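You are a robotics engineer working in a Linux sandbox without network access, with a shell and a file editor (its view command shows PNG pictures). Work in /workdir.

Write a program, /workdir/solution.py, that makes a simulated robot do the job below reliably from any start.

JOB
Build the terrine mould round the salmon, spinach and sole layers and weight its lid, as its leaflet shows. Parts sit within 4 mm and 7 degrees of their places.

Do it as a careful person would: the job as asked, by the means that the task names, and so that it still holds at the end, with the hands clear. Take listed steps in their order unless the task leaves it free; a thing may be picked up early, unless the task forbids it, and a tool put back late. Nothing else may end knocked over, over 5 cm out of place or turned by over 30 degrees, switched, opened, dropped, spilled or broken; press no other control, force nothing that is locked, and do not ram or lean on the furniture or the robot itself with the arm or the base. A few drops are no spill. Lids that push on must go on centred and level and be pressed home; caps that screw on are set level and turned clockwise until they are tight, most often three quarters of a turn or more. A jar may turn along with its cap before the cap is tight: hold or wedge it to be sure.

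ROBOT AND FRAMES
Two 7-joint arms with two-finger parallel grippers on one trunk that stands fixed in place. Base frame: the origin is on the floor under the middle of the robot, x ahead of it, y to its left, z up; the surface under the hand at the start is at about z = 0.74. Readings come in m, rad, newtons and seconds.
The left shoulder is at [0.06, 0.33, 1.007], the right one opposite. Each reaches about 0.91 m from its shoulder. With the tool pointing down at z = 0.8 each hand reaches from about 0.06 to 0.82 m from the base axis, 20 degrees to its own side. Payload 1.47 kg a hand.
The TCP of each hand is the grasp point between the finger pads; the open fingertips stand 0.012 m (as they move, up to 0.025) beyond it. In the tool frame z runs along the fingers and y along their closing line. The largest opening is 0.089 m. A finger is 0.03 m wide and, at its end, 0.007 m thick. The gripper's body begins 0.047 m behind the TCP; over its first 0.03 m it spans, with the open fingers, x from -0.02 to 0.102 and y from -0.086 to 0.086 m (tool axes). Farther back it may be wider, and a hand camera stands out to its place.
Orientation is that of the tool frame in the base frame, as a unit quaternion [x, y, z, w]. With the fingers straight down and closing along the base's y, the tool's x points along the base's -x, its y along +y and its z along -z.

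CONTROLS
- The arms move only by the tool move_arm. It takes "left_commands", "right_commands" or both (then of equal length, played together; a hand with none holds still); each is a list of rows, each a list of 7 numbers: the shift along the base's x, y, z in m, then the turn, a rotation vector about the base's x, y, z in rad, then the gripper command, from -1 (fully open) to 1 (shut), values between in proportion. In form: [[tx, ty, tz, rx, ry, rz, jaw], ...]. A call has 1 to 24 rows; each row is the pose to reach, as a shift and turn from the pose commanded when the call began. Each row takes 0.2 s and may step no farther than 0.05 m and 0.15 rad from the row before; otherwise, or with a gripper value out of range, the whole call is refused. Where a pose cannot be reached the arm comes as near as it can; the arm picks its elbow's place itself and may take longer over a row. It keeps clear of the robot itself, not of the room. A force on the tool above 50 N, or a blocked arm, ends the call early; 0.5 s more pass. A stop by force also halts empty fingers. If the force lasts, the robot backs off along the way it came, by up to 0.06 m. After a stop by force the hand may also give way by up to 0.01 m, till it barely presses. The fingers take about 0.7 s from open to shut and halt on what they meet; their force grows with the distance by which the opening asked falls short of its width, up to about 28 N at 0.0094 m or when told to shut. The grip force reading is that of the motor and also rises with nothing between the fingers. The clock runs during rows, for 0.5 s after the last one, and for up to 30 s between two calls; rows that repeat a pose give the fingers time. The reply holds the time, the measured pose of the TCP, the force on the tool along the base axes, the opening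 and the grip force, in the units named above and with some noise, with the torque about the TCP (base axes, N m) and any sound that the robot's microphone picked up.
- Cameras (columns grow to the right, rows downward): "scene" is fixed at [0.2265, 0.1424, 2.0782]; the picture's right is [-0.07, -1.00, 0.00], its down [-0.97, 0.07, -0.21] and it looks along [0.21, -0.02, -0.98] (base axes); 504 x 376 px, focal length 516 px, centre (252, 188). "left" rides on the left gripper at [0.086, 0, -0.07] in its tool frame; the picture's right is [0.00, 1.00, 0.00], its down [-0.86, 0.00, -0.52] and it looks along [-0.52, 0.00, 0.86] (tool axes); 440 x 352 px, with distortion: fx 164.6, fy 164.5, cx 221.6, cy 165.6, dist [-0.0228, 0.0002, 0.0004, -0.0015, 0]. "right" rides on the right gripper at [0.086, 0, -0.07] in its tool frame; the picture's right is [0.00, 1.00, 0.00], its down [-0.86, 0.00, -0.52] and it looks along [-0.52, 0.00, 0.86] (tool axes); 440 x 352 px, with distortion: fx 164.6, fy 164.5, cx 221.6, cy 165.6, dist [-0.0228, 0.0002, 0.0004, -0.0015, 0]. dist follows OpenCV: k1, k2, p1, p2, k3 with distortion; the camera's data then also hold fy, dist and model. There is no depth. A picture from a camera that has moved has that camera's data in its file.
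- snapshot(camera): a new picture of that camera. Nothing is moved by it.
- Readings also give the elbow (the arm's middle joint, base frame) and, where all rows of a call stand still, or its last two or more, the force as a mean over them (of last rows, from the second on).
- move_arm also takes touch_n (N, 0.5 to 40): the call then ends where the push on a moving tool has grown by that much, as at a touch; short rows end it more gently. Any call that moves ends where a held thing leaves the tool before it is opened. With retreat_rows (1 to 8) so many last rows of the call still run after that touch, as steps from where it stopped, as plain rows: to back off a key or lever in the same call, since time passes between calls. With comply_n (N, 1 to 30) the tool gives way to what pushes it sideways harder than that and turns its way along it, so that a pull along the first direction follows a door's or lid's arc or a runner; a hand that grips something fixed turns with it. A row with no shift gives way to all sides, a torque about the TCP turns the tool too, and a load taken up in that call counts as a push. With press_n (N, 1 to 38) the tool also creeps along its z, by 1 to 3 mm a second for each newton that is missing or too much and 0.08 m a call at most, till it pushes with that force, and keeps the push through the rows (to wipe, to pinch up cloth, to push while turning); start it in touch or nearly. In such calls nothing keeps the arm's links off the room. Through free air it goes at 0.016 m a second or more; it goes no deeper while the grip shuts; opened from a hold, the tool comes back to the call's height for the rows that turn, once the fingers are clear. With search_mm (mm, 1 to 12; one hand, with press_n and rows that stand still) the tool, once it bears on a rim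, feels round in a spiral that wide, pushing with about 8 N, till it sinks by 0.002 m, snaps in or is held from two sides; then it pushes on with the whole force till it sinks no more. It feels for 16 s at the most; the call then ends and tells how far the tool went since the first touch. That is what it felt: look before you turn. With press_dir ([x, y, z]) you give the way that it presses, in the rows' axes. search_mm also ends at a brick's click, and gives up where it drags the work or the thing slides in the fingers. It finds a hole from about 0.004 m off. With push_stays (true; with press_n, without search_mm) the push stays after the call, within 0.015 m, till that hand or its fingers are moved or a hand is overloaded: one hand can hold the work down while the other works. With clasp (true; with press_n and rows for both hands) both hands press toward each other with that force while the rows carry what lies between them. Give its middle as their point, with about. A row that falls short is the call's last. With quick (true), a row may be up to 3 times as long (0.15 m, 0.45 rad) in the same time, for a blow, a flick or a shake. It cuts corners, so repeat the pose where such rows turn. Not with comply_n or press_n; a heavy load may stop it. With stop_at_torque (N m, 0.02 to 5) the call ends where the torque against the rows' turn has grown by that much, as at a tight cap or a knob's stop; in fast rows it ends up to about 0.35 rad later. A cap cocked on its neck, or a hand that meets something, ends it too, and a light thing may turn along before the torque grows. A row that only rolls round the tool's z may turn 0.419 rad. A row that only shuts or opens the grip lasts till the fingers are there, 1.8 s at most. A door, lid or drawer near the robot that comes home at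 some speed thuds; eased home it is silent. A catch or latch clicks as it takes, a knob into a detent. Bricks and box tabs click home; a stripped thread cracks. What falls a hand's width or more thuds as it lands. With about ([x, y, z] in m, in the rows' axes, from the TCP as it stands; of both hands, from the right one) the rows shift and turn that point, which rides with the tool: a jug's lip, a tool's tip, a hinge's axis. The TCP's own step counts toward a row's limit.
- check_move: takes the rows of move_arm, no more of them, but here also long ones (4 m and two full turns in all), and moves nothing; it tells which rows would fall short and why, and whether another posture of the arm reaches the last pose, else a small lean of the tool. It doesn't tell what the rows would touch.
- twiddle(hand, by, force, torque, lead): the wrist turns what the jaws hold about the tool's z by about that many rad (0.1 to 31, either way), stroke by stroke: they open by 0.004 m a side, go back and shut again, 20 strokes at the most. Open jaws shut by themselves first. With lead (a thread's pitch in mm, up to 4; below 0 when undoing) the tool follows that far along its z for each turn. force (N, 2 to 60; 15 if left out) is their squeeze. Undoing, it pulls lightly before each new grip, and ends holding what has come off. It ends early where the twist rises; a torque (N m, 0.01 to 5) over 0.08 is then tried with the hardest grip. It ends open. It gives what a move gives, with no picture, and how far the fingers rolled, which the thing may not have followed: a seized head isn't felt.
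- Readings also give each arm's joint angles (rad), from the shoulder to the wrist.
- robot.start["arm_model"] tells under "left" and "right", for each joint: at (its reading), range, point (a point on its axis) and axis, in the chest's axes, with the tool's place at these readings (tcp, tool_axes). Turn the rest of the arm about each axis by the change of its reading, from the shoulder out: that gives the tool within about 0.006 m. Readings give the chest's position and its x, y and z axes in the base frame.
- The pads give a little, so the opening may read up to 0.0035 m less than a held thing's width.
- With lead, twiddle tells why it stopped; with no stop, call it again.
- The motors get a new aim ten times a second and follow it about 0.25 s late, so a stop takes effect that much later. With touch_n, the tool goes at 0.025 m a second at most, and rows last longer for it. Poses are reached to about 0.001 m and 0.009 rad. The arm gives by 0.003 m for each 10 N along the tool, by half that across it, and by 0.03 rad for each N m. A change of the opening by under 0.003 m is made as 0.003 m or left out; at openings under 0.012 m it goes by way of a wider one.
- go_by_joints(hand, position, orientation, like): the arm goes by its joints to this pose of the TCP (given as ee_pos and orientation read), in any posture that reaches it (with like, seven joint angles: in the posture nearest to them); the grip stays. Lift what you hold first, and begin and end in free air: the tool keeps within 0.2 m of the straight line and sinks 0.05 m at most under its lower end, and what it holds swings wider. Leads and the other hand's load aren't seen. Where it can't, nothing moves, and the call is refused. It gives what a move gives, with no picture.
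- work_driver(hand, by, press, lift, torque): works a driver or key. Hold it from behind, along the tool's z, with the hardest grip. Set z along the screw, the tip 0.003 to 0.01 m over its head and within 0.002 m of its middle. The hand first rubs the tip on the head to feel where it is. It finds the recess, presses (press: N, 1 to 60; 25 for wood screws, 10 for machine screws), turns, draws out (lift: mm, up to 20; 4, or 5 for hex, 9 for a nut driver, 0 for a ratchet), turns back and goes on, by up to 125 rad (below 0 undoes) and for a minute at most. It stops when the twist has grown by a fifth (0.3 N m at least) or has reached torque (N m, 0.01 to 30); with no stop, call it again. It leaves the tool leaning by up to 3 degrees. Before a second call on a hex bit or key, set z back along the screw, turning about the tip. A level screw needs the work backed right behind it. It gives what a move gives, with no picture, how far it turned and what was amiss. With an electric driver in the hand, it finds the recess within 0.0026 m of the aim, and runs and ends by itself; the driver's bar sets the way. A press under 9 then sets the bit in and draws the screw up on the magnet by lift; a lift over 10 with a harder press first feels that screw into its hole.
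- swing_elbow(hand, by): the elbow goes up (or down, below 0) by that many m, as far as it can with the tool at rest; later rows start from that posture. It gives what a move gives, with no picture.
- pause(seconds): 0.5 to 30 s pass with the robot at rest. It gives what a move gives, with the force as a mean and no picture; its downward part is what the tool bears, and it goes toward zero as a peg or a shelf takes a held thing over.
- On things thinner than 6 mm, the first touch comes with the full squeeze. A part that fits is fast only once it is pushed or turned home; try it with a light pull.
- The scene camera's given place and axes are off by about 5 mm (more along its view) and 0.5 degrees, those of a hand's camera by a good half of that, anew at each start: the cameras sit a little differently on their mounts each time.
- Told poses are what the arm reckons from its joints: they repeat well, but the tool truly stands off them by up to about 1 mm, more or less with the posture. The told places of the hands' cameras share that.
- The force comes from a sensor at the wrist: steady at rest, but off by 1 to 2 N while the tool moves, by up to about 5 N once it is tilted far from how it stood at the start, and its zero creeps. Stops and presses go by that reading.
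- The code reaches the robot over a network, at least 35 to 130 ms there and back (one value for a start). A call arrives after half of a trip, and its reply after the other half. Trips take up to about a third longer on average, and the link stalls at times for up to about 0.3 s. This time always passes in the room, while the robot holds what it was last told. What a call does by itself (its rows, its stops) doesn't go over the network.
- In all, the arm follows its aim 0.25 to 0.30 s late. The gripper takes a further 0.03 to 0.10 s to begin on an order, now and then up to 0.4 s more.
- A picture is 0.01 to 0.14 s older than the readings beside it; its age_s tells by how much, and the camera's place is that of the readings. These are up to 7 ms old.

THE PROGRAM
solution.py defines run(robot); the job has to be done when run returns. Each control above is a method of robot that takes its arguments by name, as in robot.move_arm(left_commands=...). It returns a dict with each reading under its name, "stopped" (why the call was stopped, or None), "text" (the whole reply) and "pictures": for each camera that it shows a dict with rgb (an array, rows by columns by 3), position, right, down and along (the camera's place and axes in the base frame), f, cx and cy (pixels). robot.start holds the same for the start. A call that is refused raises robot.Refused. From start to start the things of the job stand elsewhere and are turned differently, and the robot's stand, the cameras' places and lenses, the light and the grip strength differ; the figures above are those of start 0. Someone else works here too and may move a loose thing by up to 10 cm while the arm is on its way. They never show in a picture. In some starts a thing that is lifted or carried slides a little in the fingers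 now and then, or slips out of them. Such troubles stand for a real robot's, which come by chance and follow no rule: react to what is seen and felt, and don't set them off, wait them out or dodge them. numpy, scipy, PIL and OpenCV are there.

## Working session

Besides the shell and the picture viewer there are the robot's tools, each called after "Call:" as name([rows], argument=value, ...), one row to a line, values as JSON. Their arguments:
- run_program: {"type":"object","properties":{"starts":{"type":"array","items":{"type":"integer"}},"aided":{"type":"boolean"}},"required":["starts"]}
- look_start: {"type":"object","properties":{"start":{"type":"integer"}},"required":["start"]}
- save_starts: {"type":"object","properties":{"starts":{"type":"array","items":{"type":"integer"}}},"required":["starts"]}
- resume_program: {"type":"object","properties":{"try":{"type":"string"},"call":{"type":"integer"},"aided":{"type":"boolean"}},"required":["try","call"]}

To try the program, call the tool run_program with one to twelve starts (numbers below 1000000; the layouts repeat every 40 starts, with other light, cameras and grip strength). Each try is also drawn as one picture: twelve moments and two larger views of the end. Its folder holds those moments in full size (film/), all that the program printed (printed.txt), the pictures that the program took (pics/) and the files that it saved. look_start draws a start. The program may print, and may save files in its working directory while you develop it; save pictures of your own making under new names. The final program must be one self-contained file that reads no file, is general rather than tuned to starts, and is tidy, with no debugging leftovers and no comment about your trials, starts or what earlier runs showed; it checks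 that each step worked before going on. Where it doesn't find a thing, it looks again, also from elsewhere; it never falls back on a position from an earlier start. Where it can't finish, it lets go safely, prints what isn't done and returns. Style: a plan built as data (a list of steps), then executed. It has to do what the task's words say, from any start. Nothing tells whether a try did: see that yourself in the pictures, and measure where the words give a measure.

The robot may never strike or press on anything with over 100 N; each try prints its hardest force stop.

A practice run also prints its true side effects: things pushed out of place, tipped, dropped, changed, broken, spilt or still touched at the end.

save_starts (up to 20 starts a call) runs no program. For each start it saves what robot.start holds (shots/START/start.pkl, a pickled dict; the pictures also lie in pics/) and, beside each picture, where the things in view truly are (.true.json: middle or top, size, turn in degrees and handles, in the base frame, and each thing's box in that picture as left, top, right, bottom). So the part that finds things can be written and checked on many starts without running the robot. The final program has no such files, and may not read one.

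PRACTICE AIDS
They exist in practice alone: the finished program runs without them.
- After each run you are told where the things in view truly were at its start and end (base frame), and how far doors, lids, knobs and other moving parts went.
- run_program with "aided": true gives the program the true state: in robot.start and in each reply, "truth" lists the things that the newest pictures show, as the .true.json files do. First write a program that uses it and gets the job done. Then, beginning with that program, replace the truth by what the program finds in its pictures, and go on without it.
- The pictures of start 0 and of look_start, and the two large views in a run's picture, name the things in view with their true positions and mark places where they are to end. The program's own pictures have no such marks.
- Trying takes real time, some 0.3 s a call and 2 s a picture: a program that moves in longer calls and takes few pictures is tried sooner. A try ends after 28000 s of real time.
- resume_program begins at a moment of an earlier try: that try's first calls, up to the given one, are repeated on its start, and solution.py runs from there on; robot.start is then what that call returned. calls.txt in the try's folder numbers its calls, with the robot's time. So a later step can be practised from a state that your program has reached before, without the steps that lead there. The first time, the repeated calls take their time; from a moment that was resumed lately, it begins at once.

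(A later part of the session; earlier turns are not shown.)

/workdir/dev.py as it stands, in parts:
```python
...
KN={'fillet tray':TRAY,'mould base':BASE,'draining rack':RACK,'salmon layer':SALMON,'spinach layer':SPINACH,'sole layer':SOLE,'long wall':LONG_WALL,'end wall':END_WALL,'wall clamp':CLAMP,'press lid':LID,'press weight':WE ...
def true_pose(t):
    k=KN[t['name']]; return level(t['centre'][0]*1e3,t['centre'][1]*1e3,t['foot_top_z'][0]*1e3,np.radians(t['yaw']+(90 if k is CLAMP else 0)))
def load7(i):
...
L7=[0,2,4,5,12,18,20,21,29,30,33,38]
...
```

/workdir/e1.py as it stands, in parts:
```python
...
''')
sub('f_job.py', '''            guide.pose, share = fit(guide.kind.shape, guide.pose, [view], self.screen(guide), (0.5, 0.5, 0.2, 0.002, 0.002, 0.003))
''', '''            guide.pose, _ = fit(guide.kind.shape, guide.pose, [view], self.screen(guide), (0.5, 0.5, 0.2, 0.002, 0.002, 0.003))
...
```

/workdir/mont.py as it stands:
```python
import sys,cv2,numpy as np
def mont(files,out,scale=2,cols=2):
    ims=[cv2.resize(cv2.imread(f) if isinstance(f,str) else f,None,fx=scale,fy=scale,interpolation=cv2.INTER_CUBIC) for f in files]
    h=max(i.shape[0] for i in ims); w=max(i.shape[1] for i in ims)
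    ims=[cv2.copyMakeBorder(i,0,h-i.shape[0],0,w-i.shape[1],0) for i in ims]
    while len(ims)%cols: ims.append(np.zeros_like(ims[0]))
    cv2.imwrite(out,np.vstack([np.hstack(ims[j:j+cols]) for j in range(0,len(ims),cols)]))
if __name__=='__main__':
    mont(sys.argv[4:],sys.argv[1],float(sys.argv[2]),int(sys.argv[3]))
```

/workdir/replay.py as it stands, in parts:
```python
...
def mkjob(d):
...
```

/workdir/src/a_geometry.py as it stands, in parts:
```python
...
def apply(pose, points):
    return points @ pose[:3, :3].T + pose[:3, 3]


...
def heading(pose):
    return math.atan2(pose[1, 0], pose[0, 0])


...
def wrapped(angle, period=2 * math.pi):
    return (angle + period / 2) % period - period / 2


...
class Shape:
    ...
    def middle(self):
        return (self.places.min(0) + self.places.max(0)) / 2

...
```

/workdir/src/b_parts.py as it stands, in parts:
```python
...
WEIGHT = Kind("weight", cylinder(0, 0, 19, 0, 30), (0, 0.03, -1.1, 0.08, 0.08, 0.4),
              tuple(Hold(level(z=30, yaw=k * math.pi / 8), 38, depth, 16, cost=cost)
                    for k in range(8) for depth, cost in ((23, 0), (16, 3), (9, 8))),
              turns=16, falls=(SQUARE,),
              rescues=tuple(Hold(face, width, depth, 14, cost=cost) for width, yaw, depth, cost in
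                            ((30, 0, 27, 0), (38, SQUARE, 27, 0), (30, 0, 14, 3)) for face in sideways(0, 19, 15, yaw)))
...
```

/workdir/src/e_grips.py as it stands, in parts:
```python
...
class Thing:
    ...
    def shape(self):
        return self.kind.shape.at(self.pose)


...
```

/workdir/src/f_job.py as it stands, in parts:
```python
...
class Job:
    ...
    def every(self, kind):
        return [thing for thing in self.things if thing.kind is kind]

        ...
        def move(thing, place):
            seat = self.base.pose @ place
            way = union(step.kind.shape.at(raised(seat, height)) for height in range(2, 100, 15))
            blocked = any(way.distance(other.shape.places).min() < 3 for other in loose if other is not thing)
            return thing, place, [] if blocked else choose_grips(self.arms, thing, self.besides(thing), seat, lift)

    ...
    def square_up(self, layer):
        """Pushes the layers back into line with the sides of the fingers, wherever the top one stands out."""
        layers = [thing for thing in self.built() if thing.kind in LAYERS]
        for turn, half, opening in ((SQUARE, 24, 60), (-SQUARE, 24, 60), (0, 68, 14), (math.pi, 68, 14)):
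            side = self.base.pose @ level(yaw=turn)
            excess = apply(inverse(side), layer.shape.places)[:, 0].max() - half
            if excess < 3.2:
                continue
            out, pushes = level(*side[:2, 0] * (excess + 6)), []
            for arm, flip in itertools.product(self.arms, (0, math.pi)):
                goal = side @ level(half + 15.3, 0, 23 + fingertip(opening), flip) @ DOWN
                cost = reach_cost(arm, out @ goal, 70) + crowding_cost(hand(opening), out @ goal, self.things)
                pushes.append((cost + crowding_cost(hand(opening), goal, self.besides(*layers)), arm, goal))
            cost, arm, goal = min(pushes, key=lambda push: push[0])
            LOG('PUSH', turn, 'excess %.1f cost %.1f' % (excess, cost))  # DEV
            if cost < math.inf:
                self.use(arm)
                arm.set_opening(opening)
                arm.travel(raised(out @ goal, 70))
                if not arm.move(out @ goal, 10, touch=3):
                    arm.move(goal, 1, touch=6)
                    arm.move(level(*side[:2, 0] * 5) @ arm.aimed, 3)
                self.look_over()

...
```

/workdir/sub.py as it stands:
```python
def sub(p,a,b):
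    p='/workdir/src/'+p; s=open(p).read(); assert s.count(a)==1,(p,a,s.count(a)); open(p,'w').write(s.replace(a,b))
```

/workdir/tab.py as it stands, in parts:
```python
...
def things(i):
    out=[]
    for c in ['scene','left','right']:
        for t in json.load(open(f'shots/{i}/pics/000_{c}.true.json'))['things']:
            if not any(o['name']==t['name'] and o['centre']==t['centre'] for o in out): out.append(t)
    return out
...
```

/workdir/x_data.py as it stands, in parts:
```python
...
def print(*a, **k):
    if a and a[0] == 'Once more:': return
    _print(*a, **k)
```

Call:
run_program(starts=[280,281,282,283,284,285,286,287])

```text
start 280: the program ran to its end; ended at 721 s after 398 calls; force stops 0; side effects: none; picture: runs/046_start280/film.png
truly, at the start (base frame, m): mould base middle [0.581, 0.084, 0.749], turned -94.0 degrees; long wall middle [0.608, 0.348, 0.785], turned -102.0 degrees; end wall middle [0.57, 0.402, 0.785], turned -102.0 degrees; wall clamp middle [0.429, 0.221, 0.757], turned -28.0 degrees; long wall middle [0.655, 0.339, 0.785], turned -102.0 degrees; end wall middle [0.552, 0.314, 0.785], turned -102.0 degrees; wall clamp middle [0.493, 0.288, 0.761], turned 179.0 degrees; salmon layer middle [0.553, -0.154, 0.752], turned -82.0 degrees; spinach layer middle [0.63, -0.143, 0.752], turned -82.0 degrees; sole layer middle [0.475, -0.166, 0.752], turned -82.0 degrees; press lid middle [0.445, 0.064, 0.759], turned -83.0 degrees; press weight middle [0.689, 0.167, 0.755], turned -133.0 degrees; press weight middle [0.702, 0.099, 0.755], turned 13.0 degrees; fillet tray middle [0.553, -0.154, 0.744], turned -82.0 degrees; fish terrine leaflet middle [0.888, 0.038, 0.873], turned -100.0 degrees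; draining rack middle [0.585, 0.353, 0.75], turned -102.0 degrees
truly, at the end (base frame, m): mould base middle [0.581, 0.084, 0.749], turned -94.0 degrees; long wall middle [0.552, 0.086, 0.785], turned 86.0 degrees; end wall middle [0.577, 0.009, 0.785], turned 176.0 degrees; wall clamp middle [0.576, 0.009, 0.817], turned 86.0 degrees; long wall middle [0.61, 0.082, 0.785], turned -94.0 degrees; end wall middle [0.586, 0.159, 0.785], turned 176.0 degrees; wall clamp middle [0.587, 0.158, 0.817], turned 86.0 degrees; press lid middle [0.581, 0.084, 0.827], turned -94.0 degrees; press weight middle [0.583, 0.122, 0.833], turned 118.0 degrees; press weight middle [0.579, 0.047, 0.833], turned 107.0 degrees; wire rack middle [0.456, 0.59, 0.755], turned -90.0 degrees; draining rack middle [0.584, 0.353, 0.75], turned -102.0 degrees; drip plate middle [0.616, 0.595, 0.757], turned -90.0 degrees; press ram middle [0.611, -0.628, 0.789], turned -90.0 degrees; spirit burner middle [0.506, 0.737, 0.758], turned -90.0 degrees; fillet tray middle [0.553, -0.154, 0.744], turned -82.0 degrees
The mould is built.

start 281: the program ran to its end; ended at 793 s after 432 calls; force stops 0; side effects: none; picture: runs/046_start281/film.png
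truly, at the start (base frame, m): mould base middle [0.623, -0.115, 0.749], turned -101.0 degrees; long wall middle [0.543, 0.127, 0.785], turned -92.0 degrees; end wall middle [0.497, 0.173, 0.785], turned -92.0 degrees; wall clamp middle [0.453, -0.021, 0.757], turned -99.0 degrees; long wall middle [0.591, 0.125, 0.785], turned -92.0 degrees; end wall middle [0.494, 0.083, 0.785], turned -92.0 degrees; wall clamp middle [0.373, -0.043, 0.757], turned -9.0 degrees; salmon layer middle [0.624, -0.373, 0.752], turned -89.0 degrees; spinach layer middle [0.702, -0.371, 0.752], turned -89.0 degrees; sole layer middle [0.546, -0.374, 0.752], turned -89.0 degrees; press lid middle [0.461, -0.151, 0.759], turned -21.0 degrees; press weight middle [0.704, 0.192, 0.755], turned 85.0 degrees; press weight middle [0.672, 0.063, 0.755], turned 33.0 degrees; draining rack middle [0.519, 0.128, 0.75], turned -92.0 degrees; fillet tray middle [0.624, -0.373, 0.744], turned -89.0 degrees; wire rack middle [0.456, 0.39, 0.755], turned -90.0 degrees
truly, at the end (base frame, m): mould base middle [0.623, -0.115, 0.749], turned -101.0 degrees; long wall middle [0.594, -0.109, 0.785], turned 79.0 degrees; end wall middle [0.609, -0.187, 0.785], turned 169.0 degrees; wall clamp middle [0.637, -0.042, 0.817], turned 79.0 degrees; long wall middle [0.652, -0.12, 0.785], turned -101.0 degrees; end wall middle [0.637, -0.042, 0.785], turned -11.0 degrees; wall clamp middle [0.609, -0.188, 0.817], turned 79.0 degrees; press lid middle [0.624, -0.115, 0.827], turned 79.0 degrees; press weight middle [0.631, -0.079, 0.833], turned -8.0 degrees; press weight middle [0.617, -0.151, 0.833], turned -38.0 degrees; wood chip cup middle [0.424, 0.537, 0.75], turned -90.0 degrees; wire rack middle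 [0.456, 0.39, 0.755], turned -90.0 degrees; spirit burner middle [0.506, 0.537, 0.758], turned -90.0 degrees; sardine middle [0.433, 0.673, 0.752], turned -90.0 degrees; sardine tray middle [0.461, 0.673, 0.744], turned -90.0 degrees; drip plate middle [0.616, 0.395, 0.757], turned -90.0 degrees
The mould is built.

start 282: the program ran to its end; ended at 729 s after 404 calls; force stops 0; side effects: none; picture: runs/046_start282/film.png
truly, at the start (base frame, m): mould base middle [0.693, -0.087, 0.749], turned -177.0 degrees; long wall middle [0.612, 0.12, 0.785], turned -109.0 degrees; end wall middle [0.582, 0.178, 0.785], turned -109.0 degrees; wall clamp middle [0.801, 0.161, 0.757], turned -155.0 degrees; long wall middle [0.657, 0.104, 0.785], turned -109.0 degrees; end wall middle [0.552, 0.093, 0.785], turned -109.0 degrees; wall clamp middle [0.496, 0.071, 0.761], turned -34.0 degrees; salmon layer middle [0.627, -0.349, 0.752], turned -90.0 degrees; spinach layer middle [0.705, -0.35, 0.752], turned -90.0 degrees; sole layer middle [0.549, -0.349, 0.752], turned -90.0 degrees; press lid middle [0.514, -0.123, 0.759], turned -76.0 degrees; press weight middle [0.816, -0.302, 0.755], turned -177.0 degrees; press weight middle [0.756, -0.21, 0.755], turned 66.0 degrees; fillet tray middle [0.627, -0.349, 0.744], turned -90.0 degrees; draining rack middle [0.589, 0.128, 0.75], turned -109.0 degrees; wire rack middle [0.556, 0.39, 0.755], turned -90.0 degrees
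truly, at the end (base frame, m): mould base middle [0.693, -0.087, 0.749], turned -177.0 degrees; long wall middle [0.695, -0.116, 0.785], turned -177.0 degrees; end wall middle [0.619, -0.091, 0.785], turned 93.0 degrees; wall clamp middle [0.62, -0.09, 0.817], turned -177.0 degrees; long wall middle [0.692, -0.058, 0.785], turned -177.0 degrees; end wall middle [0.767, -0.084, 0.785], turned 93.0 degrees; wall clamp middle [0.767, -0.083, 0.817], turned -177.0 degrees; sole layer middle [0.693, -0.086, 0.8], turned 3.0 degrees; press lid middle [0.692, -0.087, 0.827], turned 3.0 degrees; press weight middle [0.729, -0.084, 0.833], turned 142.0 degrees; press weight middle [0.655, -0.089, 0.833], turned -171.0 degrees; wire rack middle [0.556, 0.39, 0.755], turned -90.0 degrees; fillet tray middle [0.627, -0.349, 0.744], turned -90.0 degrees; drip plate middle [0.716, 0.395, 0.757], turned -90.0 degrees
The mould is built.

start 283: the program ran to its end; ended at 720 s after 401 calls; force stops 0; side effects: none; picture: runs/046_start283/film.png
truly, at the start (base frame, m): mould base middle [0.538, 0.089, 0.749], turned -90.0 degrees; long wall middle [0.52, 0.315, 0.785], turned -90.0 degrees; end wall middle [0.472, 0.36, 0.785], turned -90.0 degrees; wall clamp middle [0.737, 0.327, 0.757], turned 13.0 degrees; long wall middle [0.568, 0.315, 0.785], turned -90.0 degrees; end wall middle [0.472, 0.27, 0.785], turned -90.0 degrees; wall clamp middle [0.469, 0.452, 0.757], turned -132.0 degrees; salmon layer middle [0.481, -0.156, 0.752], turned -94.0 degrees; spinach layer middle [0.559, -0.161, 0.752], turned -94.0 degrees; sole layer middle [0.403, -0.151, 0.752], turned -94.0 degrees; press lid middle [0.397, 0.14, 0.759], turned -25.0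 degrees; press weight middle [0.65, 0.004, 0.755], turned 4.0 degrees; press weight middle [0.676, -0.105, 0.755], turned 41.0 degrees; draining rack middle [0.496, 0.315, 0.75], turned -90.0 degrees; fillet tray middle [0.481, -0.156, 0.744], turned -94.0 degrees
truly, at the end (base frame, m): mould base middle [0.538, 0.089, 0.749], turned -90.0 degrees; long wall middle [0.509, 0.089, 0.785], turned 91.0 degrees; end wall middle [0.54, 0.015, 0.785], turned -179.0 degrees; wall clamp middle [0.539, 0.015, 0.817], turned 90.0 degrees; long wall middle [0.567, 0.09, 0.785], turned -89.0 degrees; end wall middle [0.538, 0.164, 0.785], turned -179.0 degrees; wall clamp middle [0.537, 0.163, 0.817], turned -89.0 degrees; press lid middle [0.539, 0.089, 0.827], turned -90.0 degrees; press weight middle [0.539, 0.127, 0.833], turned -55.0 degrees; press weight middle [0.539, 0.052, 0.833], turned -41.0 degrees; wire rack middle [0.406, 0.59, 0.755], turned -90.0 degrees; draining rack middle [0.496, 0.315, 0.75], turned -90.0 degrees; drip plate middle [0.566, 0.595, 0.757], turned -90.0 degrees; press ram middle [0.561, -0.628, 0.789], turned -90.0 degrees; spirit burner middle [0.456, 0.737, 0.758], turned -90.0 degrees; strainer basket middle [0.681, -0.584, 0.781], turned -90.0 degrees
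The mould is built.

start 284: the program ran to its end; ended at 724 s after 404 calls; force stops 0; side effects: none; picture: runs/046_start284/film.png
truly, at the start (base frame, m): mould base middle [0.661, -0.092, 0.749], turned 92.0 degrees; long wall middle [0.634, 0.171, 0.785], turned -96.0 degrees; end wall middle [0.591, 0.22, 0.785], turned -96.0 degrees; wall clamp middle [0.445, -0.012, 0.757], turned -105.0 degrees; long wall middle [0.682, 0.166, 0.785], turned -96.0 degrees; end wall middle [0.582, 0.131, 0.785], turned -96.0 degrees; wall clamp middle [0.457, 0.137, 0.757], turned 138.0 degrees; salmon layer middle [0.609, -0.322, 0.752], turned -89.0 degrees; spinach layer middle [0.687, -0.321, 0.752], turned -89.0 degrees; sole layer middle [0.531, -0.323, 0.752], turned -89.0 degrees; press lid middle [0.793, 0.032, 0.759], turned 88.0 degrees; press weight middle [0.799, -0.318, 0.755], turned -85.0 degrees; press weight middle [0.54, -0.023, 0.755], turned -25.0 degrees; fillet tray middle [0.609, -0.322, 0.744], turned -89.0 degrees; draining rack middle [0.61, 0.173, 0.75], turned -96.0 degrees
truly, at the end (base frame, m): mould base middle [0.661, -0.092, 0.749], turned 92.0 degrees; long wall middle [0.69, -0.091, 0.785], turned -89.0 degrees; end wall middle [0.659, -0.018, 0.785], turned -178.0 degrees; wall clamp middle [0.663, -0.167, 0.817], turned -88.0 degrees; long wall middle [0.632, -0.093, 0.785], turned 92.0 degrees; end wall middle [0.663, -0.167, 0.785], turned -178.0 degrees; wall clamp middle [0.659, -0.017, 0.817], turned -88.0 degrees; press lid middle [0.66, -0.092, 0.827], turned 92.0 degrees; press weight middle [0.659, -0.054, 0.833], turned -172.0 degrees; press weight middle [0.661, -0.129, 0.833],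 turned -104.0 degrees; wire rack middle [0.506, 0.44, 0.755], turned -90.0 degrees; wood chip cup middle [0.474, 0.587, 0.75], turned -90.0 degrees; spirit burner middle [0.556, 0.587, 0.758], turned -90.0 degrees; fillet tray middle [0.609, -0.322, 0.744], turned -89.0 degrees; sardine middle [0.483, 0.723, 0.752], turned -90.0 degrees; drip plate middle [0.666, 0.445, 0.757], turned -90.0 degrees
The mould is built.

start 285: the program ran to its end; ended at 757 s after 399 calls; force stops 0; side effects: none; picture: runs/046_start285/film.png
truly, at the start (base frame, m): mould base middle [0.462, -0.117, 0.749], turned -127.0 degrees; long wall middle [0.47, 0.115, 0.785], turned -90.0 degrees; end wall middle [0.422, 0.16, 0.785], turned -90.0 degrees; wall clamp middle [0.6, 0.102, 0.757], turned 178.0 degrees; long wall middle [0.518, 0.115, 0.785], turned -90.0 degrees; end wall middle [0.422, 0.07, 0.785], turned -90.0 degrees; wall clamp middle [0.297, 0.092, 0.757], turned 38.0 degrees; salmon layer middle [0.423, -0.364, 0.752], turned -94.0 degrees; spinach layer middle [0.5, -0.37, 0.752], turned -94.0 degrees; sole layer middle [0.345, -0.358, 0.752], turned -94.0 degrees; press lid middle [0.314, -0.115, 0.759], turned 91.0 degrees; press weight middle [0.614, -0.068, 0.755], turned -117.0 degrees; press weight middle [0.619, -0.162, 0.755], turned -25.0 degrees; fillet tray middle [0.423, -0.364, 0.744], turned -94.0 degrees; draining rack middle [0.446, 0.115, 0.75], turned -90.0 degrees
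truly, at the end (base frame, m): mould base middle [0.462, -0.117, 0.749], turned -127.0 degrees; long wall middle [0.439, -0.1, 0.785], turned 53.0 degrees; end wall middle [0.418, -0.178, 0.785], turned 144.0 degrees; wall clamp middle [0.507, -0.057, 0.817], turned -127.0 degrees; long wall middle [0.486, -0.135, 0.785], turned -127.0 degrees; end wall middle [0.507, -0.058, 0.785], turned 143.0 degrees; wall clamp middle [0.417, -0.177, 0.817], turned 53.0 degrees; press lid middle [0.462, -0.118, 0.827], turned -127.0 degrees; press weight middle [0.439, -0.148, 0.833], turned -64.0 degrees; press weight middle [0.484, -0.088, 0.833], turned -174.0 degrees; spirit burner middle [0.406, 0.537, 0.758], turned -90.0 degrees; wood chip cup middle [0.324, 0.537, 0.75], turned -90.0 degrees; wire rack middle [0.356, 0.39, 0.755], turned -90.0 degrees; fillet tray middle [0.423, -0.364, 0.744], turned -94.0 degrees; drip plate middle [0.516, 0.395, 0.757], turned -90.0 degrees; sardine middle [0.333, 0.673, 0.752], turned -90.0 degrees
The mould is built.

start 286: the program ran to its end; ended at 734 s after 405 calls; force stops 0; side effects: none; picture: runs/046_start286/film.png
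truly, at the start (base frame, m): mould base middle [0.577, -0.014, 0.749], turned -91.0 degrees; long wall middle [0.52, 0.215, 0.785], turned -90.0 degrees; end wall middle [0.472, 0.26, 0.785], turned -90.0 degrees; wall clamp middle [0.343, 0.205, 0.757], turned -140.0 degrees; long wall middle [0.568, 0.215, 0.785], turned -90.0 degrees; end wall middle [0.472, 0.17, 0.785], turned -90.0 degrees; wall clamp middle [0.423, 0.059, 0.757], turned -126.0 degrees; salmon layer middle [0.497, -0.273, 0.752], turned -87.0 degrees; spinach layer middle [0.575, -0.268, 0.752], turned -87.0 degrees; sole layer middle [0.419, -0.277, 0.752], turned -87.0 degrees; press lid middle [0.43, -0.083, 0.759], turned -10.0 degrees; press weight middle [0.667, 0.242, 0.755], turned -98.0 degrees; press weight middle [0.669, -0.246, 0.755], turned -16.0 degrees; draining rack middle [0.496, 0.215, 0.75], turned -90.0 degrees; fillet tray middle [0.497, -0.273, 0.744], turned -87.0 degrees; fish terrine leaflet middle [0.819, -0.054, 0.873], turned -87.0 degrees
truly, at the end (base frame, m): mould base middle [0.576, -0.014, 0.749], turned -91.0 degrees; long wall middle [0.547, -0.013, 0.785], turned 89.0 degrees; end wall middle [0.574, -0.088, 0.785], turned 179.0 degrees; wall clamp middle [0.579, 0.061, 0.817], turned 89.0 degrees; long wall middle [0.605, -0.014, 0.785], turned 89.0 degrees; end wall middle [0.577, 0.061, 0.785], turned -1.0 degrees; wall clamp middle [0.575, -0.088, 0.817], turned -91.0 degrees; press lid middle [0.577, -0.014, 0.827], turned -91.0 degrees; press weight middle [0.579, 0.024, 0.833], turned -47.0 degrees; press weight middle [0.576, -0.05, 0.833], turned 103.0 degrees; wire rack middle [0.406, 0.49, 0.755], turned -90.0 degrees; drip plate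 middle [0.566, 0.495, 0.757], turned -90.0 degrees; fillet tray middle [0.497, -0.273, 0.744], turned -87.0 degrees; draining rack middle [0.496, 0.215, 0.75], turned -90.0 degrees; press ram middle [0.561, -0.728, 0.789], turned -90.0 degrees
The mould is built.

start 287: the program ran to its end; ended at 805 s after 440 calls; force stops 0; side effects: none; picture: runs/046_start287/film.png
truly, at the start (base frame, m): mould base middle [0.642, -0.118, 0.749], turned -102.0 degrees; long wall middle [0.62, 0.115, 0.785], turned -90.0 degrees; end wall middle [0.572, 0.16, 0.785], turned -90.0 degrees; wall clamp middle [0.453, 0.219, 0.757], turned -53.0 degrees; long wall middle [0.668, 0.115, 0.785], turned -90.0 degrees; end wall middle [0.572, 0.07, 0.785], turned -90.0 degrees; wall clamp middle [0.465, 0.002, 0.757], turned -173.0 degrees; salmon layer middle [0.599, -0.36, 0.752], turned -90.0 degrees; spinach layer middle [0.677, -0.359, 0.752], turned -90.0 degrees; sole layer middle [0.521, -0.36, 0.752], turned -90.0 degrees; press lid middle [0.481, -0.148, 0.759], turned -179.0 degrees; press weight middle [0.76, -0.174, 0.755], turned -2.0 degrees; press weight middle [0.777, -0.073, 0.755], turned -160.0 degrees; fillet tray middle [0.599, -0.36, 0.744], turned -90.0 degrees; draining rack middle [0.596, 0.115, 0.75], turned -90.0 degrees
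truly, at the end (base frame, m): mould base middle [0.642, -0.118, 0.749], turned -102.0 degrees; long wall middle [0.67, -0.124, 0.785], turned -102.0 degrees; end wall middle [0.658, -0.046, 0.785], turned 169.0 degrees; wall clamp middle [0.657, -0.044, 0.817], turned 79.0 degrees; long wall middle [0.613, -0.112, 0.785], turned 78.0 degrees; end wall middle [0.627, -0.191, 0.785], turned 169.0 degrees; wall clamp middle [0.627, -0.191, 0.817], turned -101.0 degrees; sole layer middle [0.642, -0.118, 0.8], turned -100.0 degrees; press lid middle [0.642, -0.118, 0.827], turned -102.0 degrees; press weight middle [0.65, -0.081, 0.833], turned -96.0 degrees; press weight middle [0.635, -0.154, 0.833], turned 98.0 degrees; wood chip cup middle [0.474, 0.537, 0.75], turned -90.0 degrees; wire rack middle [0.506, 0.39, 0.755], turned -90.0 degrees; spirit burner middle [0.556, 0.537, 0.758], turned -90.0 degrees; sardine middle [0.483, 0.673, 0.752], turned -90.0 degrees; fillet tray middle [0.599, -0.36, 0.744], turned -90.0 degrees
The mould is built.
```

```bash
cd /workdir; for s in 280 281 282 283 284 285 286 287; do echo "== $s $(grep -c . runs/046_start$s/log.txt) $(tail -1 runs/046_start$s/log.txt)"; grep -h "TROUBLE\|PUSH" runs/046_start$s/log.txt | cut -c1-120; grep -h "^locate" runs/046_start$s/log.txt | head -10 | awk '{printf "%s:%s ", $2, $NF}'; echo; done
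```

```text
== 280 697 cpu 235 rss 420
tray:0.38 salmon:0.42 spinach:0.42 sole:0.63 rack:0.32 clamp:0.67 clamp:0.46 weight:0.63 weight:0.6 lid:0.59 
== 281 754 cpu 210 rss 591
tray:0.37 salmon:0.38 spinach:0.55 sole:0.64 rack:0.35 clamp:0.64 clamp:0.52 weight:0.63 weight:0.61 lid:0.45 
== 282 703 cpu 202 rss 647
tray:0.45 salmon:0.51 spinach:0.52 sole:0.56 rack:0.39 clamp:0.64 clamp:0.46 weight:0.63 weight:0.62 lid:0.62 
== 283 700 cpu 215 rss 438
tray:0.44 salmon:0.64 spinach:0.72 sole:0.58 rack:0.38 clamp:0.67 clamp:0.63 weight:0.71 weight:0.65 lid:0.58 
== 284 703 cpu 203 rss 619
tray:0.46 salmon:0.57 spinach:0.63 sole:0.67 rack:0.46 clamp:0.7 clamp:0.67 weight:0.72 weight:0.7 lid:0.65 
== 285 698 cpu 225 rss 524
tray:0.47 salmon:0.62 spinach:0.61 sole:0.54 rack:0.37 clamp:0.65 clamp:0.61 weight:0.63 weight:0.63 lid:0.5 
== 286 704 cpu 205 rss 544
tray:0.41 salmon:0.57 spinach:0.71 sole:0.5 rack:0.33 clamp:0.72 clamp:0.53 weight:0.56 weight:0.53 lid:0.55 
== 287 770 cpu 214 rss 647
tray:0.47 salmon:0.44 spinach:0.61 sole:0.77 rack:0.43 clamp:0.68 clamp:0.64 weight:0.66 weight:0.62 lid:0.61 
```

```bash
cd /workdir; cat replay.py; cat dev.py | head -40; ls runs | sed 's/_start.*//' | sort | uniq -c | tr '\n' ' '; du -sh runs; df -h /workdir | tail -1
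```

```text
from dev import *
import dev, os
def pic(d,n):
    f=glob.glob(f'/workdir/runs/{d}/pics/{n:03d}_*.png')[0]
    p=json.load(open(f[:-3]+'json')); p['rgb']=cv2.imread(f)[...,::-1].copy(); p['name']=f.split('_')[-1][:-4]; return p
def numbers(d): return sorted(int(os.path.basename(f)[:3]) for f in glob.glob(f'/workdir/runs/{d}/pics/*.png') if not os.path.basename(f).startswith('000'))
class Rob:
    def __init__(s,d): s.start=pickle.load(open('/workdir/shots/0/start.pkl','rb')); s.d=d
def mkjob(d):
    job=Job(Rob(d)); arms={a.name:a for a in job.arms}; N=numbers(d)
    def views(ns):
        out=[]
        for n in ns:
            p=pic(d,n); a=arms[p['name']]; a.opening=88.8; out.append(View(p,a))
        return out
    job.views=views; job.queue=list(N)
    def take(k):
        ns=job.queue[:k]; del job.queue[:k]; return views(ns)
    job.survey=lambda: take(6); job.look_around=lambda *a: take(3)
    job.take_stock()
    return job
def load_state(d,f):
    job=Job(Rob(d)); arms={a.name:a for a in job.arms}
    T,M=pickle.load(open(f,'rb'))
    K={k.name:k for k in KN.values()}
    job.things=[Thing(K[n],p,pl) for n,p,pl in T]; job.base=job.things[0]
    for a,m in zip(job.arms,M): a.mount=m
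    def views(ns):
        out=[]
        for n in ns:
            p=pic(d,n); a=arms[p['name']]; a.opening=88.8; out.append(View(p,a))
        return out
    job.views=views
    return job
def crop(v,shapes,spot,k=4,r=75,others=None):
    im=overlay(v,shapes,k=k,mask=False); c=(v.project(np.array(spot,float))*k).astype(int); R=r*k
    im=cv2.copyMakeBorder(im,R,R,R,R,0); return im[max(c[1],0):max(c[1],0)+2*R,max(c[0],0):max(c[0],0)+2*R]
import glob,pickle,json,numpy as np,cv2,time,sys
from mont import mont
for f in sorted(glob.glob('/workdir/src/[a-y]_*.py')): exec(compile(open(f).read(),f,'exec'))
LOG=lambda *a:None
np.set_printoptions(precision=2,suppress=True,linewidth=200)
class FakeArm:
    def __init__(s,name,mount=None):
        s.name=name; s.opening=9; s.offset=np.eye(4)
        s.told_mount=np.eye(4); s.told_mount[:3,:3]=np.array([[0,1,0],[-.8557,0,-.5175],[-.5175,0,.8557]]).T; s.told_mount[:3,3]=[86,.9,-70]
        if mount is not None: s.told_mount=mount
        s.mount=CAMERA_MOUNT.copy()
def tool_of(st,h):
    T=np.eye(4);T[:3,:3]=Rotation.from_quat(st[h+'_orientation']).as_matrix();T[:3,3]=np.array(st[h+'_ee_pos'])*1e3;return T
KN={'fillet tray':TRAY,'mould base':BASE,'draining rack':RACK,'salmon layer':SALMON,'spinach layer':SPINACH,'sole layer':SOLE,'long wall':LONG_WALL,'end wall':END_WALL,'wall clamp':CLAMP,'press lid':LID,'press weight':WEIGHT}
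def true_pose(t):
    k=KN[t['name']]; return level(t['centre'][0]*1e3,t['centre'][1]*1e3,t['foot_top_z'][0]*1e3,np.radians(t['yaw']+(90 if k is CLAMP else 0)))
def load7(i):
    S,st,cams=pickle.load(open(f'/workdir/runs/007_start{i}/shots.pkl','rb'))
    arms={h:FakeArm(h,inverse(tool_of(st,h))@camera_pose(cams[h])) for h in('left','right')}
    V=[];T=[]
    for tag,h,p,w,tr in S:
        arms[h].opening=w*1e3; v=View(p,arms[h]); v.tag=tag; V.append(v)
        for t in tr:
            if not any(o['name']==t['name'] and np.linalg.norm(np.subtract(o['centre'],t['centre']))<.005 for o in T): T.append(t)
    return arms,V,T
L7=[0,2,4,5,12,18,20,21,29,30,33,38]
def overlay(v,shapes,others=None,k=3,mask=True):
    im=v.image[:300,:,::-1].copy()
    if mask: im[v.clear[:300]==0]=im[v.clear[:300]==0]*.8+(0,40,0)
    im=cv2.resize(np.clip(im,0,255).astype(np.uint8),None,fx=k,fy=k,interpolation=cv2.INTER_CUBIC)
    for i,s in enumerate(shapes):
        oth=union(shapes[:i]+shapes[i+1:])
        P,_,_,_=v.profiles(s,oth,np.zeros(1))
        for u in v.project(P): cv2.circle(im,tuple(int(a) for a in ((u+.5)*k-.5).round()),1,[(0,0,255),(255,0,255),(255,255,0),(0,255,255)][i%4],-1)
    return im
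def load_rec(d):
    vs,fs=pickle.load(open(f'/workdir/runs/{d}/rec.pkl','rb'))
    class Lazy(dict):
        def __len__(s): return len(vs)
        def __getitem__(s,i):
      1 002       1 004       1 005       1 006      12 007       3 008       1 009       2 010       1 011       1 012       2 013       2 014       6 015      12 016      10 017       4 018      12 019       6 020       6 021      12 022      12 023      10 024       8 025       6 026      10 027      10 028      10 029      10 030       1 031       1 032       1 033       1 034       1 035       1 036       1 037       1 038       1 039      10 040       2 041      10 042       6 043      10 044       8 045       8 046 18G	runs
/dev/vda        252G   19G   63G  24% /
```

```bash
cd /workdir; cat t5.py | head -30; ls shots | wc -l; ls shots/3 shots/3/pics; ls runs | grep -E "^(02[3-9]|030|040|042|044)_" | sed 's/.*start//' | awk '{print $1%40}' | sort -n | uniq | wc -l
```

```text
from dev import *
import tab
class R: pass
def mk(i):
    r=R(); r.start=pickle.load(open(f'shots/{i}/start.pkl','rb')); return [Arm(r,'left'),Arm(r,'right')]
def layout(i):
    T=load7(i)[2] if i in L7 else tab.things(i)
    out=[]
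    for t in T:
        if t['name'] in KN:
            p=true_pose(t)
            if t['tilt']>50: p=level(*p[:2,3],746,np.radians(-152+90))@frame(turn=(math.pi/2,0,0))@level(z=-17)
            if t['tilt']==6: p=raised(p,4)
            out.append(Thing(KN[t['name']],p))
    return out
def desc(g):
    return f"{g.arm.name[0]}{np.degrees(np.arcsin((inverse(g.hold.face)@g.tool)[2,0])):.0f}"+('E' if g.hold.width in (52,78) else '')+(f"o{g.hold.face[0,3]:.0f}" if g.hold.face[0,3] else '')+(f"L{g.hold.lean}" if g.hold.lean else '')+(f"({g.cost:.0f})" if g.cost>5 else '')
def one(i):
    arms=mk(i); things=layout(i); base=[t for t in things if t.kind is BASE][0]; t0=time.time(); line=f'{i:2d} '
    for st in PLAN:
        ts=[t for t in things if t.kind is st.kind]
        if len(ts)<len(st.places): line+='? |'; continue
        res=[]
        for perm in itertools.permutations(st.places):
            gs=[choose_grips(arms,t,[o for o in things if o is not t],base.pose@p,max(st.entries,default=0)+14) for t,p in zip(ts,perm)]
            res.append((sum(effort(g) for g in gs),gs,perm))
        _,gs,perm=min(res,key=lambda r:r[0])
        for t,g,p in zip(ts,gs,perm):
            line+=('>'.join(map(desc,g)) or 'NONE')+' '
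            t.pose=base.pose@p
40
shots/3:
pics
start.pkl

shots/3/pics:
000_left.json
000_left.png
000_left.true.json
000_right.json
000_right.png
000_right.true.json
000_scene.json
000_scene.png
000_scene.true.json
40
```

```bash
cd /workdir; cat > r9.py <<'E'
from replay import *
import tab
def truth(i):
    T=load7(i)[2] if i in L7 else tab.things(i)
    return [t for t in T if t['name'] in KN]
part=int(sys.argv[1]); seen={}
D=[d for d in sorted(os.listdir('runs'),reverse=True) if d[:3] in ('023','024','027','028','029','030','040','042','044')]
for d in D: seen.setdefault(int(d.split('start')[1])%40,d)
for n,(i,d) in enumerate(sorted(seen.items())):
    if n%2!=part: continue
    try: job=mkjob(d)
    except Exception as e: print(d,'EXC',repr(e)[:60],flush=True); continue
    bad=[]; worst=0
    for t in truth(i):
        k=KN[t['name']]; c=np.array(t['centre'])*1e3
        o=min(job.every(k),key=lambda o:np.linalg.norm(o.shape.middle[:2]-c[:2])); e=np.linalg.norm(apply(o.pose,k.shape.middle)[:2]-c[:2])
        y=abs(np.degrees(wrapped(heading(o.pose)-heading(true_pose(t)),math.pi))) if k is not WEIGHT and t['tilt']<50 else 0
        worst=max(worst,e)
        if e>4 or y>4: bad.append(f'{k.name} e{e:.0f} y{y:.0f}')
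    print(d[:3],d[9:],'%.1f'%worst,*bad,end=' | ',flush=True)
E
export OMP_NUM_THREADS=1; (timeout 3000 python3 r9.py 0 > /tmp/g0.txt 2>&1 &); (timeout 3000 python3 r9.py 1 > /tmp/g1.txt 2>&1 &); sleep 570; cat /tmp/g0.txt; echo; cat /tmp/g1.txt
```

```text
040 240 1.3 | 040 242 1.9 | 040 244 1.6 | 040 246 1.3 | 040 248 1.5 | 
040 241 2.1 | 040 243 1.5 | 040 245 2.5 | 040 247 1.7 | 040 249 1.9 | 
```

```bash
sleep 575; cat /tmp/g0.txt; echo; cat /tmp/g1.txt
```

```text
040 240 1.3 | 040 242 1.9 | 040 244 1.6 | 040 246 1.3 | 040 248 1.5 | 042 250 2.4 | 042 252 1.9 | 042 254 1.2 | 042 256 1.7 | 042 258 1.3 | 044 260 2.4 | 
040 241 2.1 | 040 243 1.5 | 040 245 2.5 | 040 247 1.7 | 040 249 1.9 | 042 251 3.2 | 042 253 2.1 | 042 255 2.6 | 042 257 1.8 | 042 259 2.9 | 044 261 2.4 | 
```

```bash
sleep 575; echo
```

```text
(no output)
```

```bash
for i in $(seq 57); do pgrep -f r9.py >/dev/null || break; sleep 10; done; cat /tmp/g0.txt; echo; cat /tmp/g1.txt
```

```text
040 240 1.3 | 040 242 1.9 | 040 244 1.6 | 040 246 1.3 | 040 248 1.5 | 042 250 2.4 | 042 252 1.9 | 042 254 1.2 | 042 256 1.7 | 042 258 1.3 | 044 260 2.4 | 044 262 1.7 | 044 264 1.6 | 044 266 2.5 | 044 268 1.4 | 030 230 1.9 | 030 232 1.6 | 030 234 1.5 | 030 236 2.2 | 030 238 2.4 | 
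040 241 2.1 | 040 243 1.5 | 040 245 2.5 | 040 247 1.7 | 040 249 1.9 | 042 251 3.2 | 042 253 2.1 | 042 255 2.6 | 042 257 1.8 | 042 259 2.9 | 044 261 2.4 | 044 263 1.8 | 044 265 2.1 | 044 267 1.2 | 044 269 2.5 | 030 231 1.7 | 030 233 2.0 | 030 235 1.9 | 030 237 2.1 | 030 239 1.8 | 
```

```bash
cd /workdir; python3 - <<'E'
from sub import sub
sub('f_job.py', "arm.move(goal, 1, touch=6)", "arm.move(goal, 1, touch=4)")
E
python3 build.py x_data.py
```

```text
1504 lines
```

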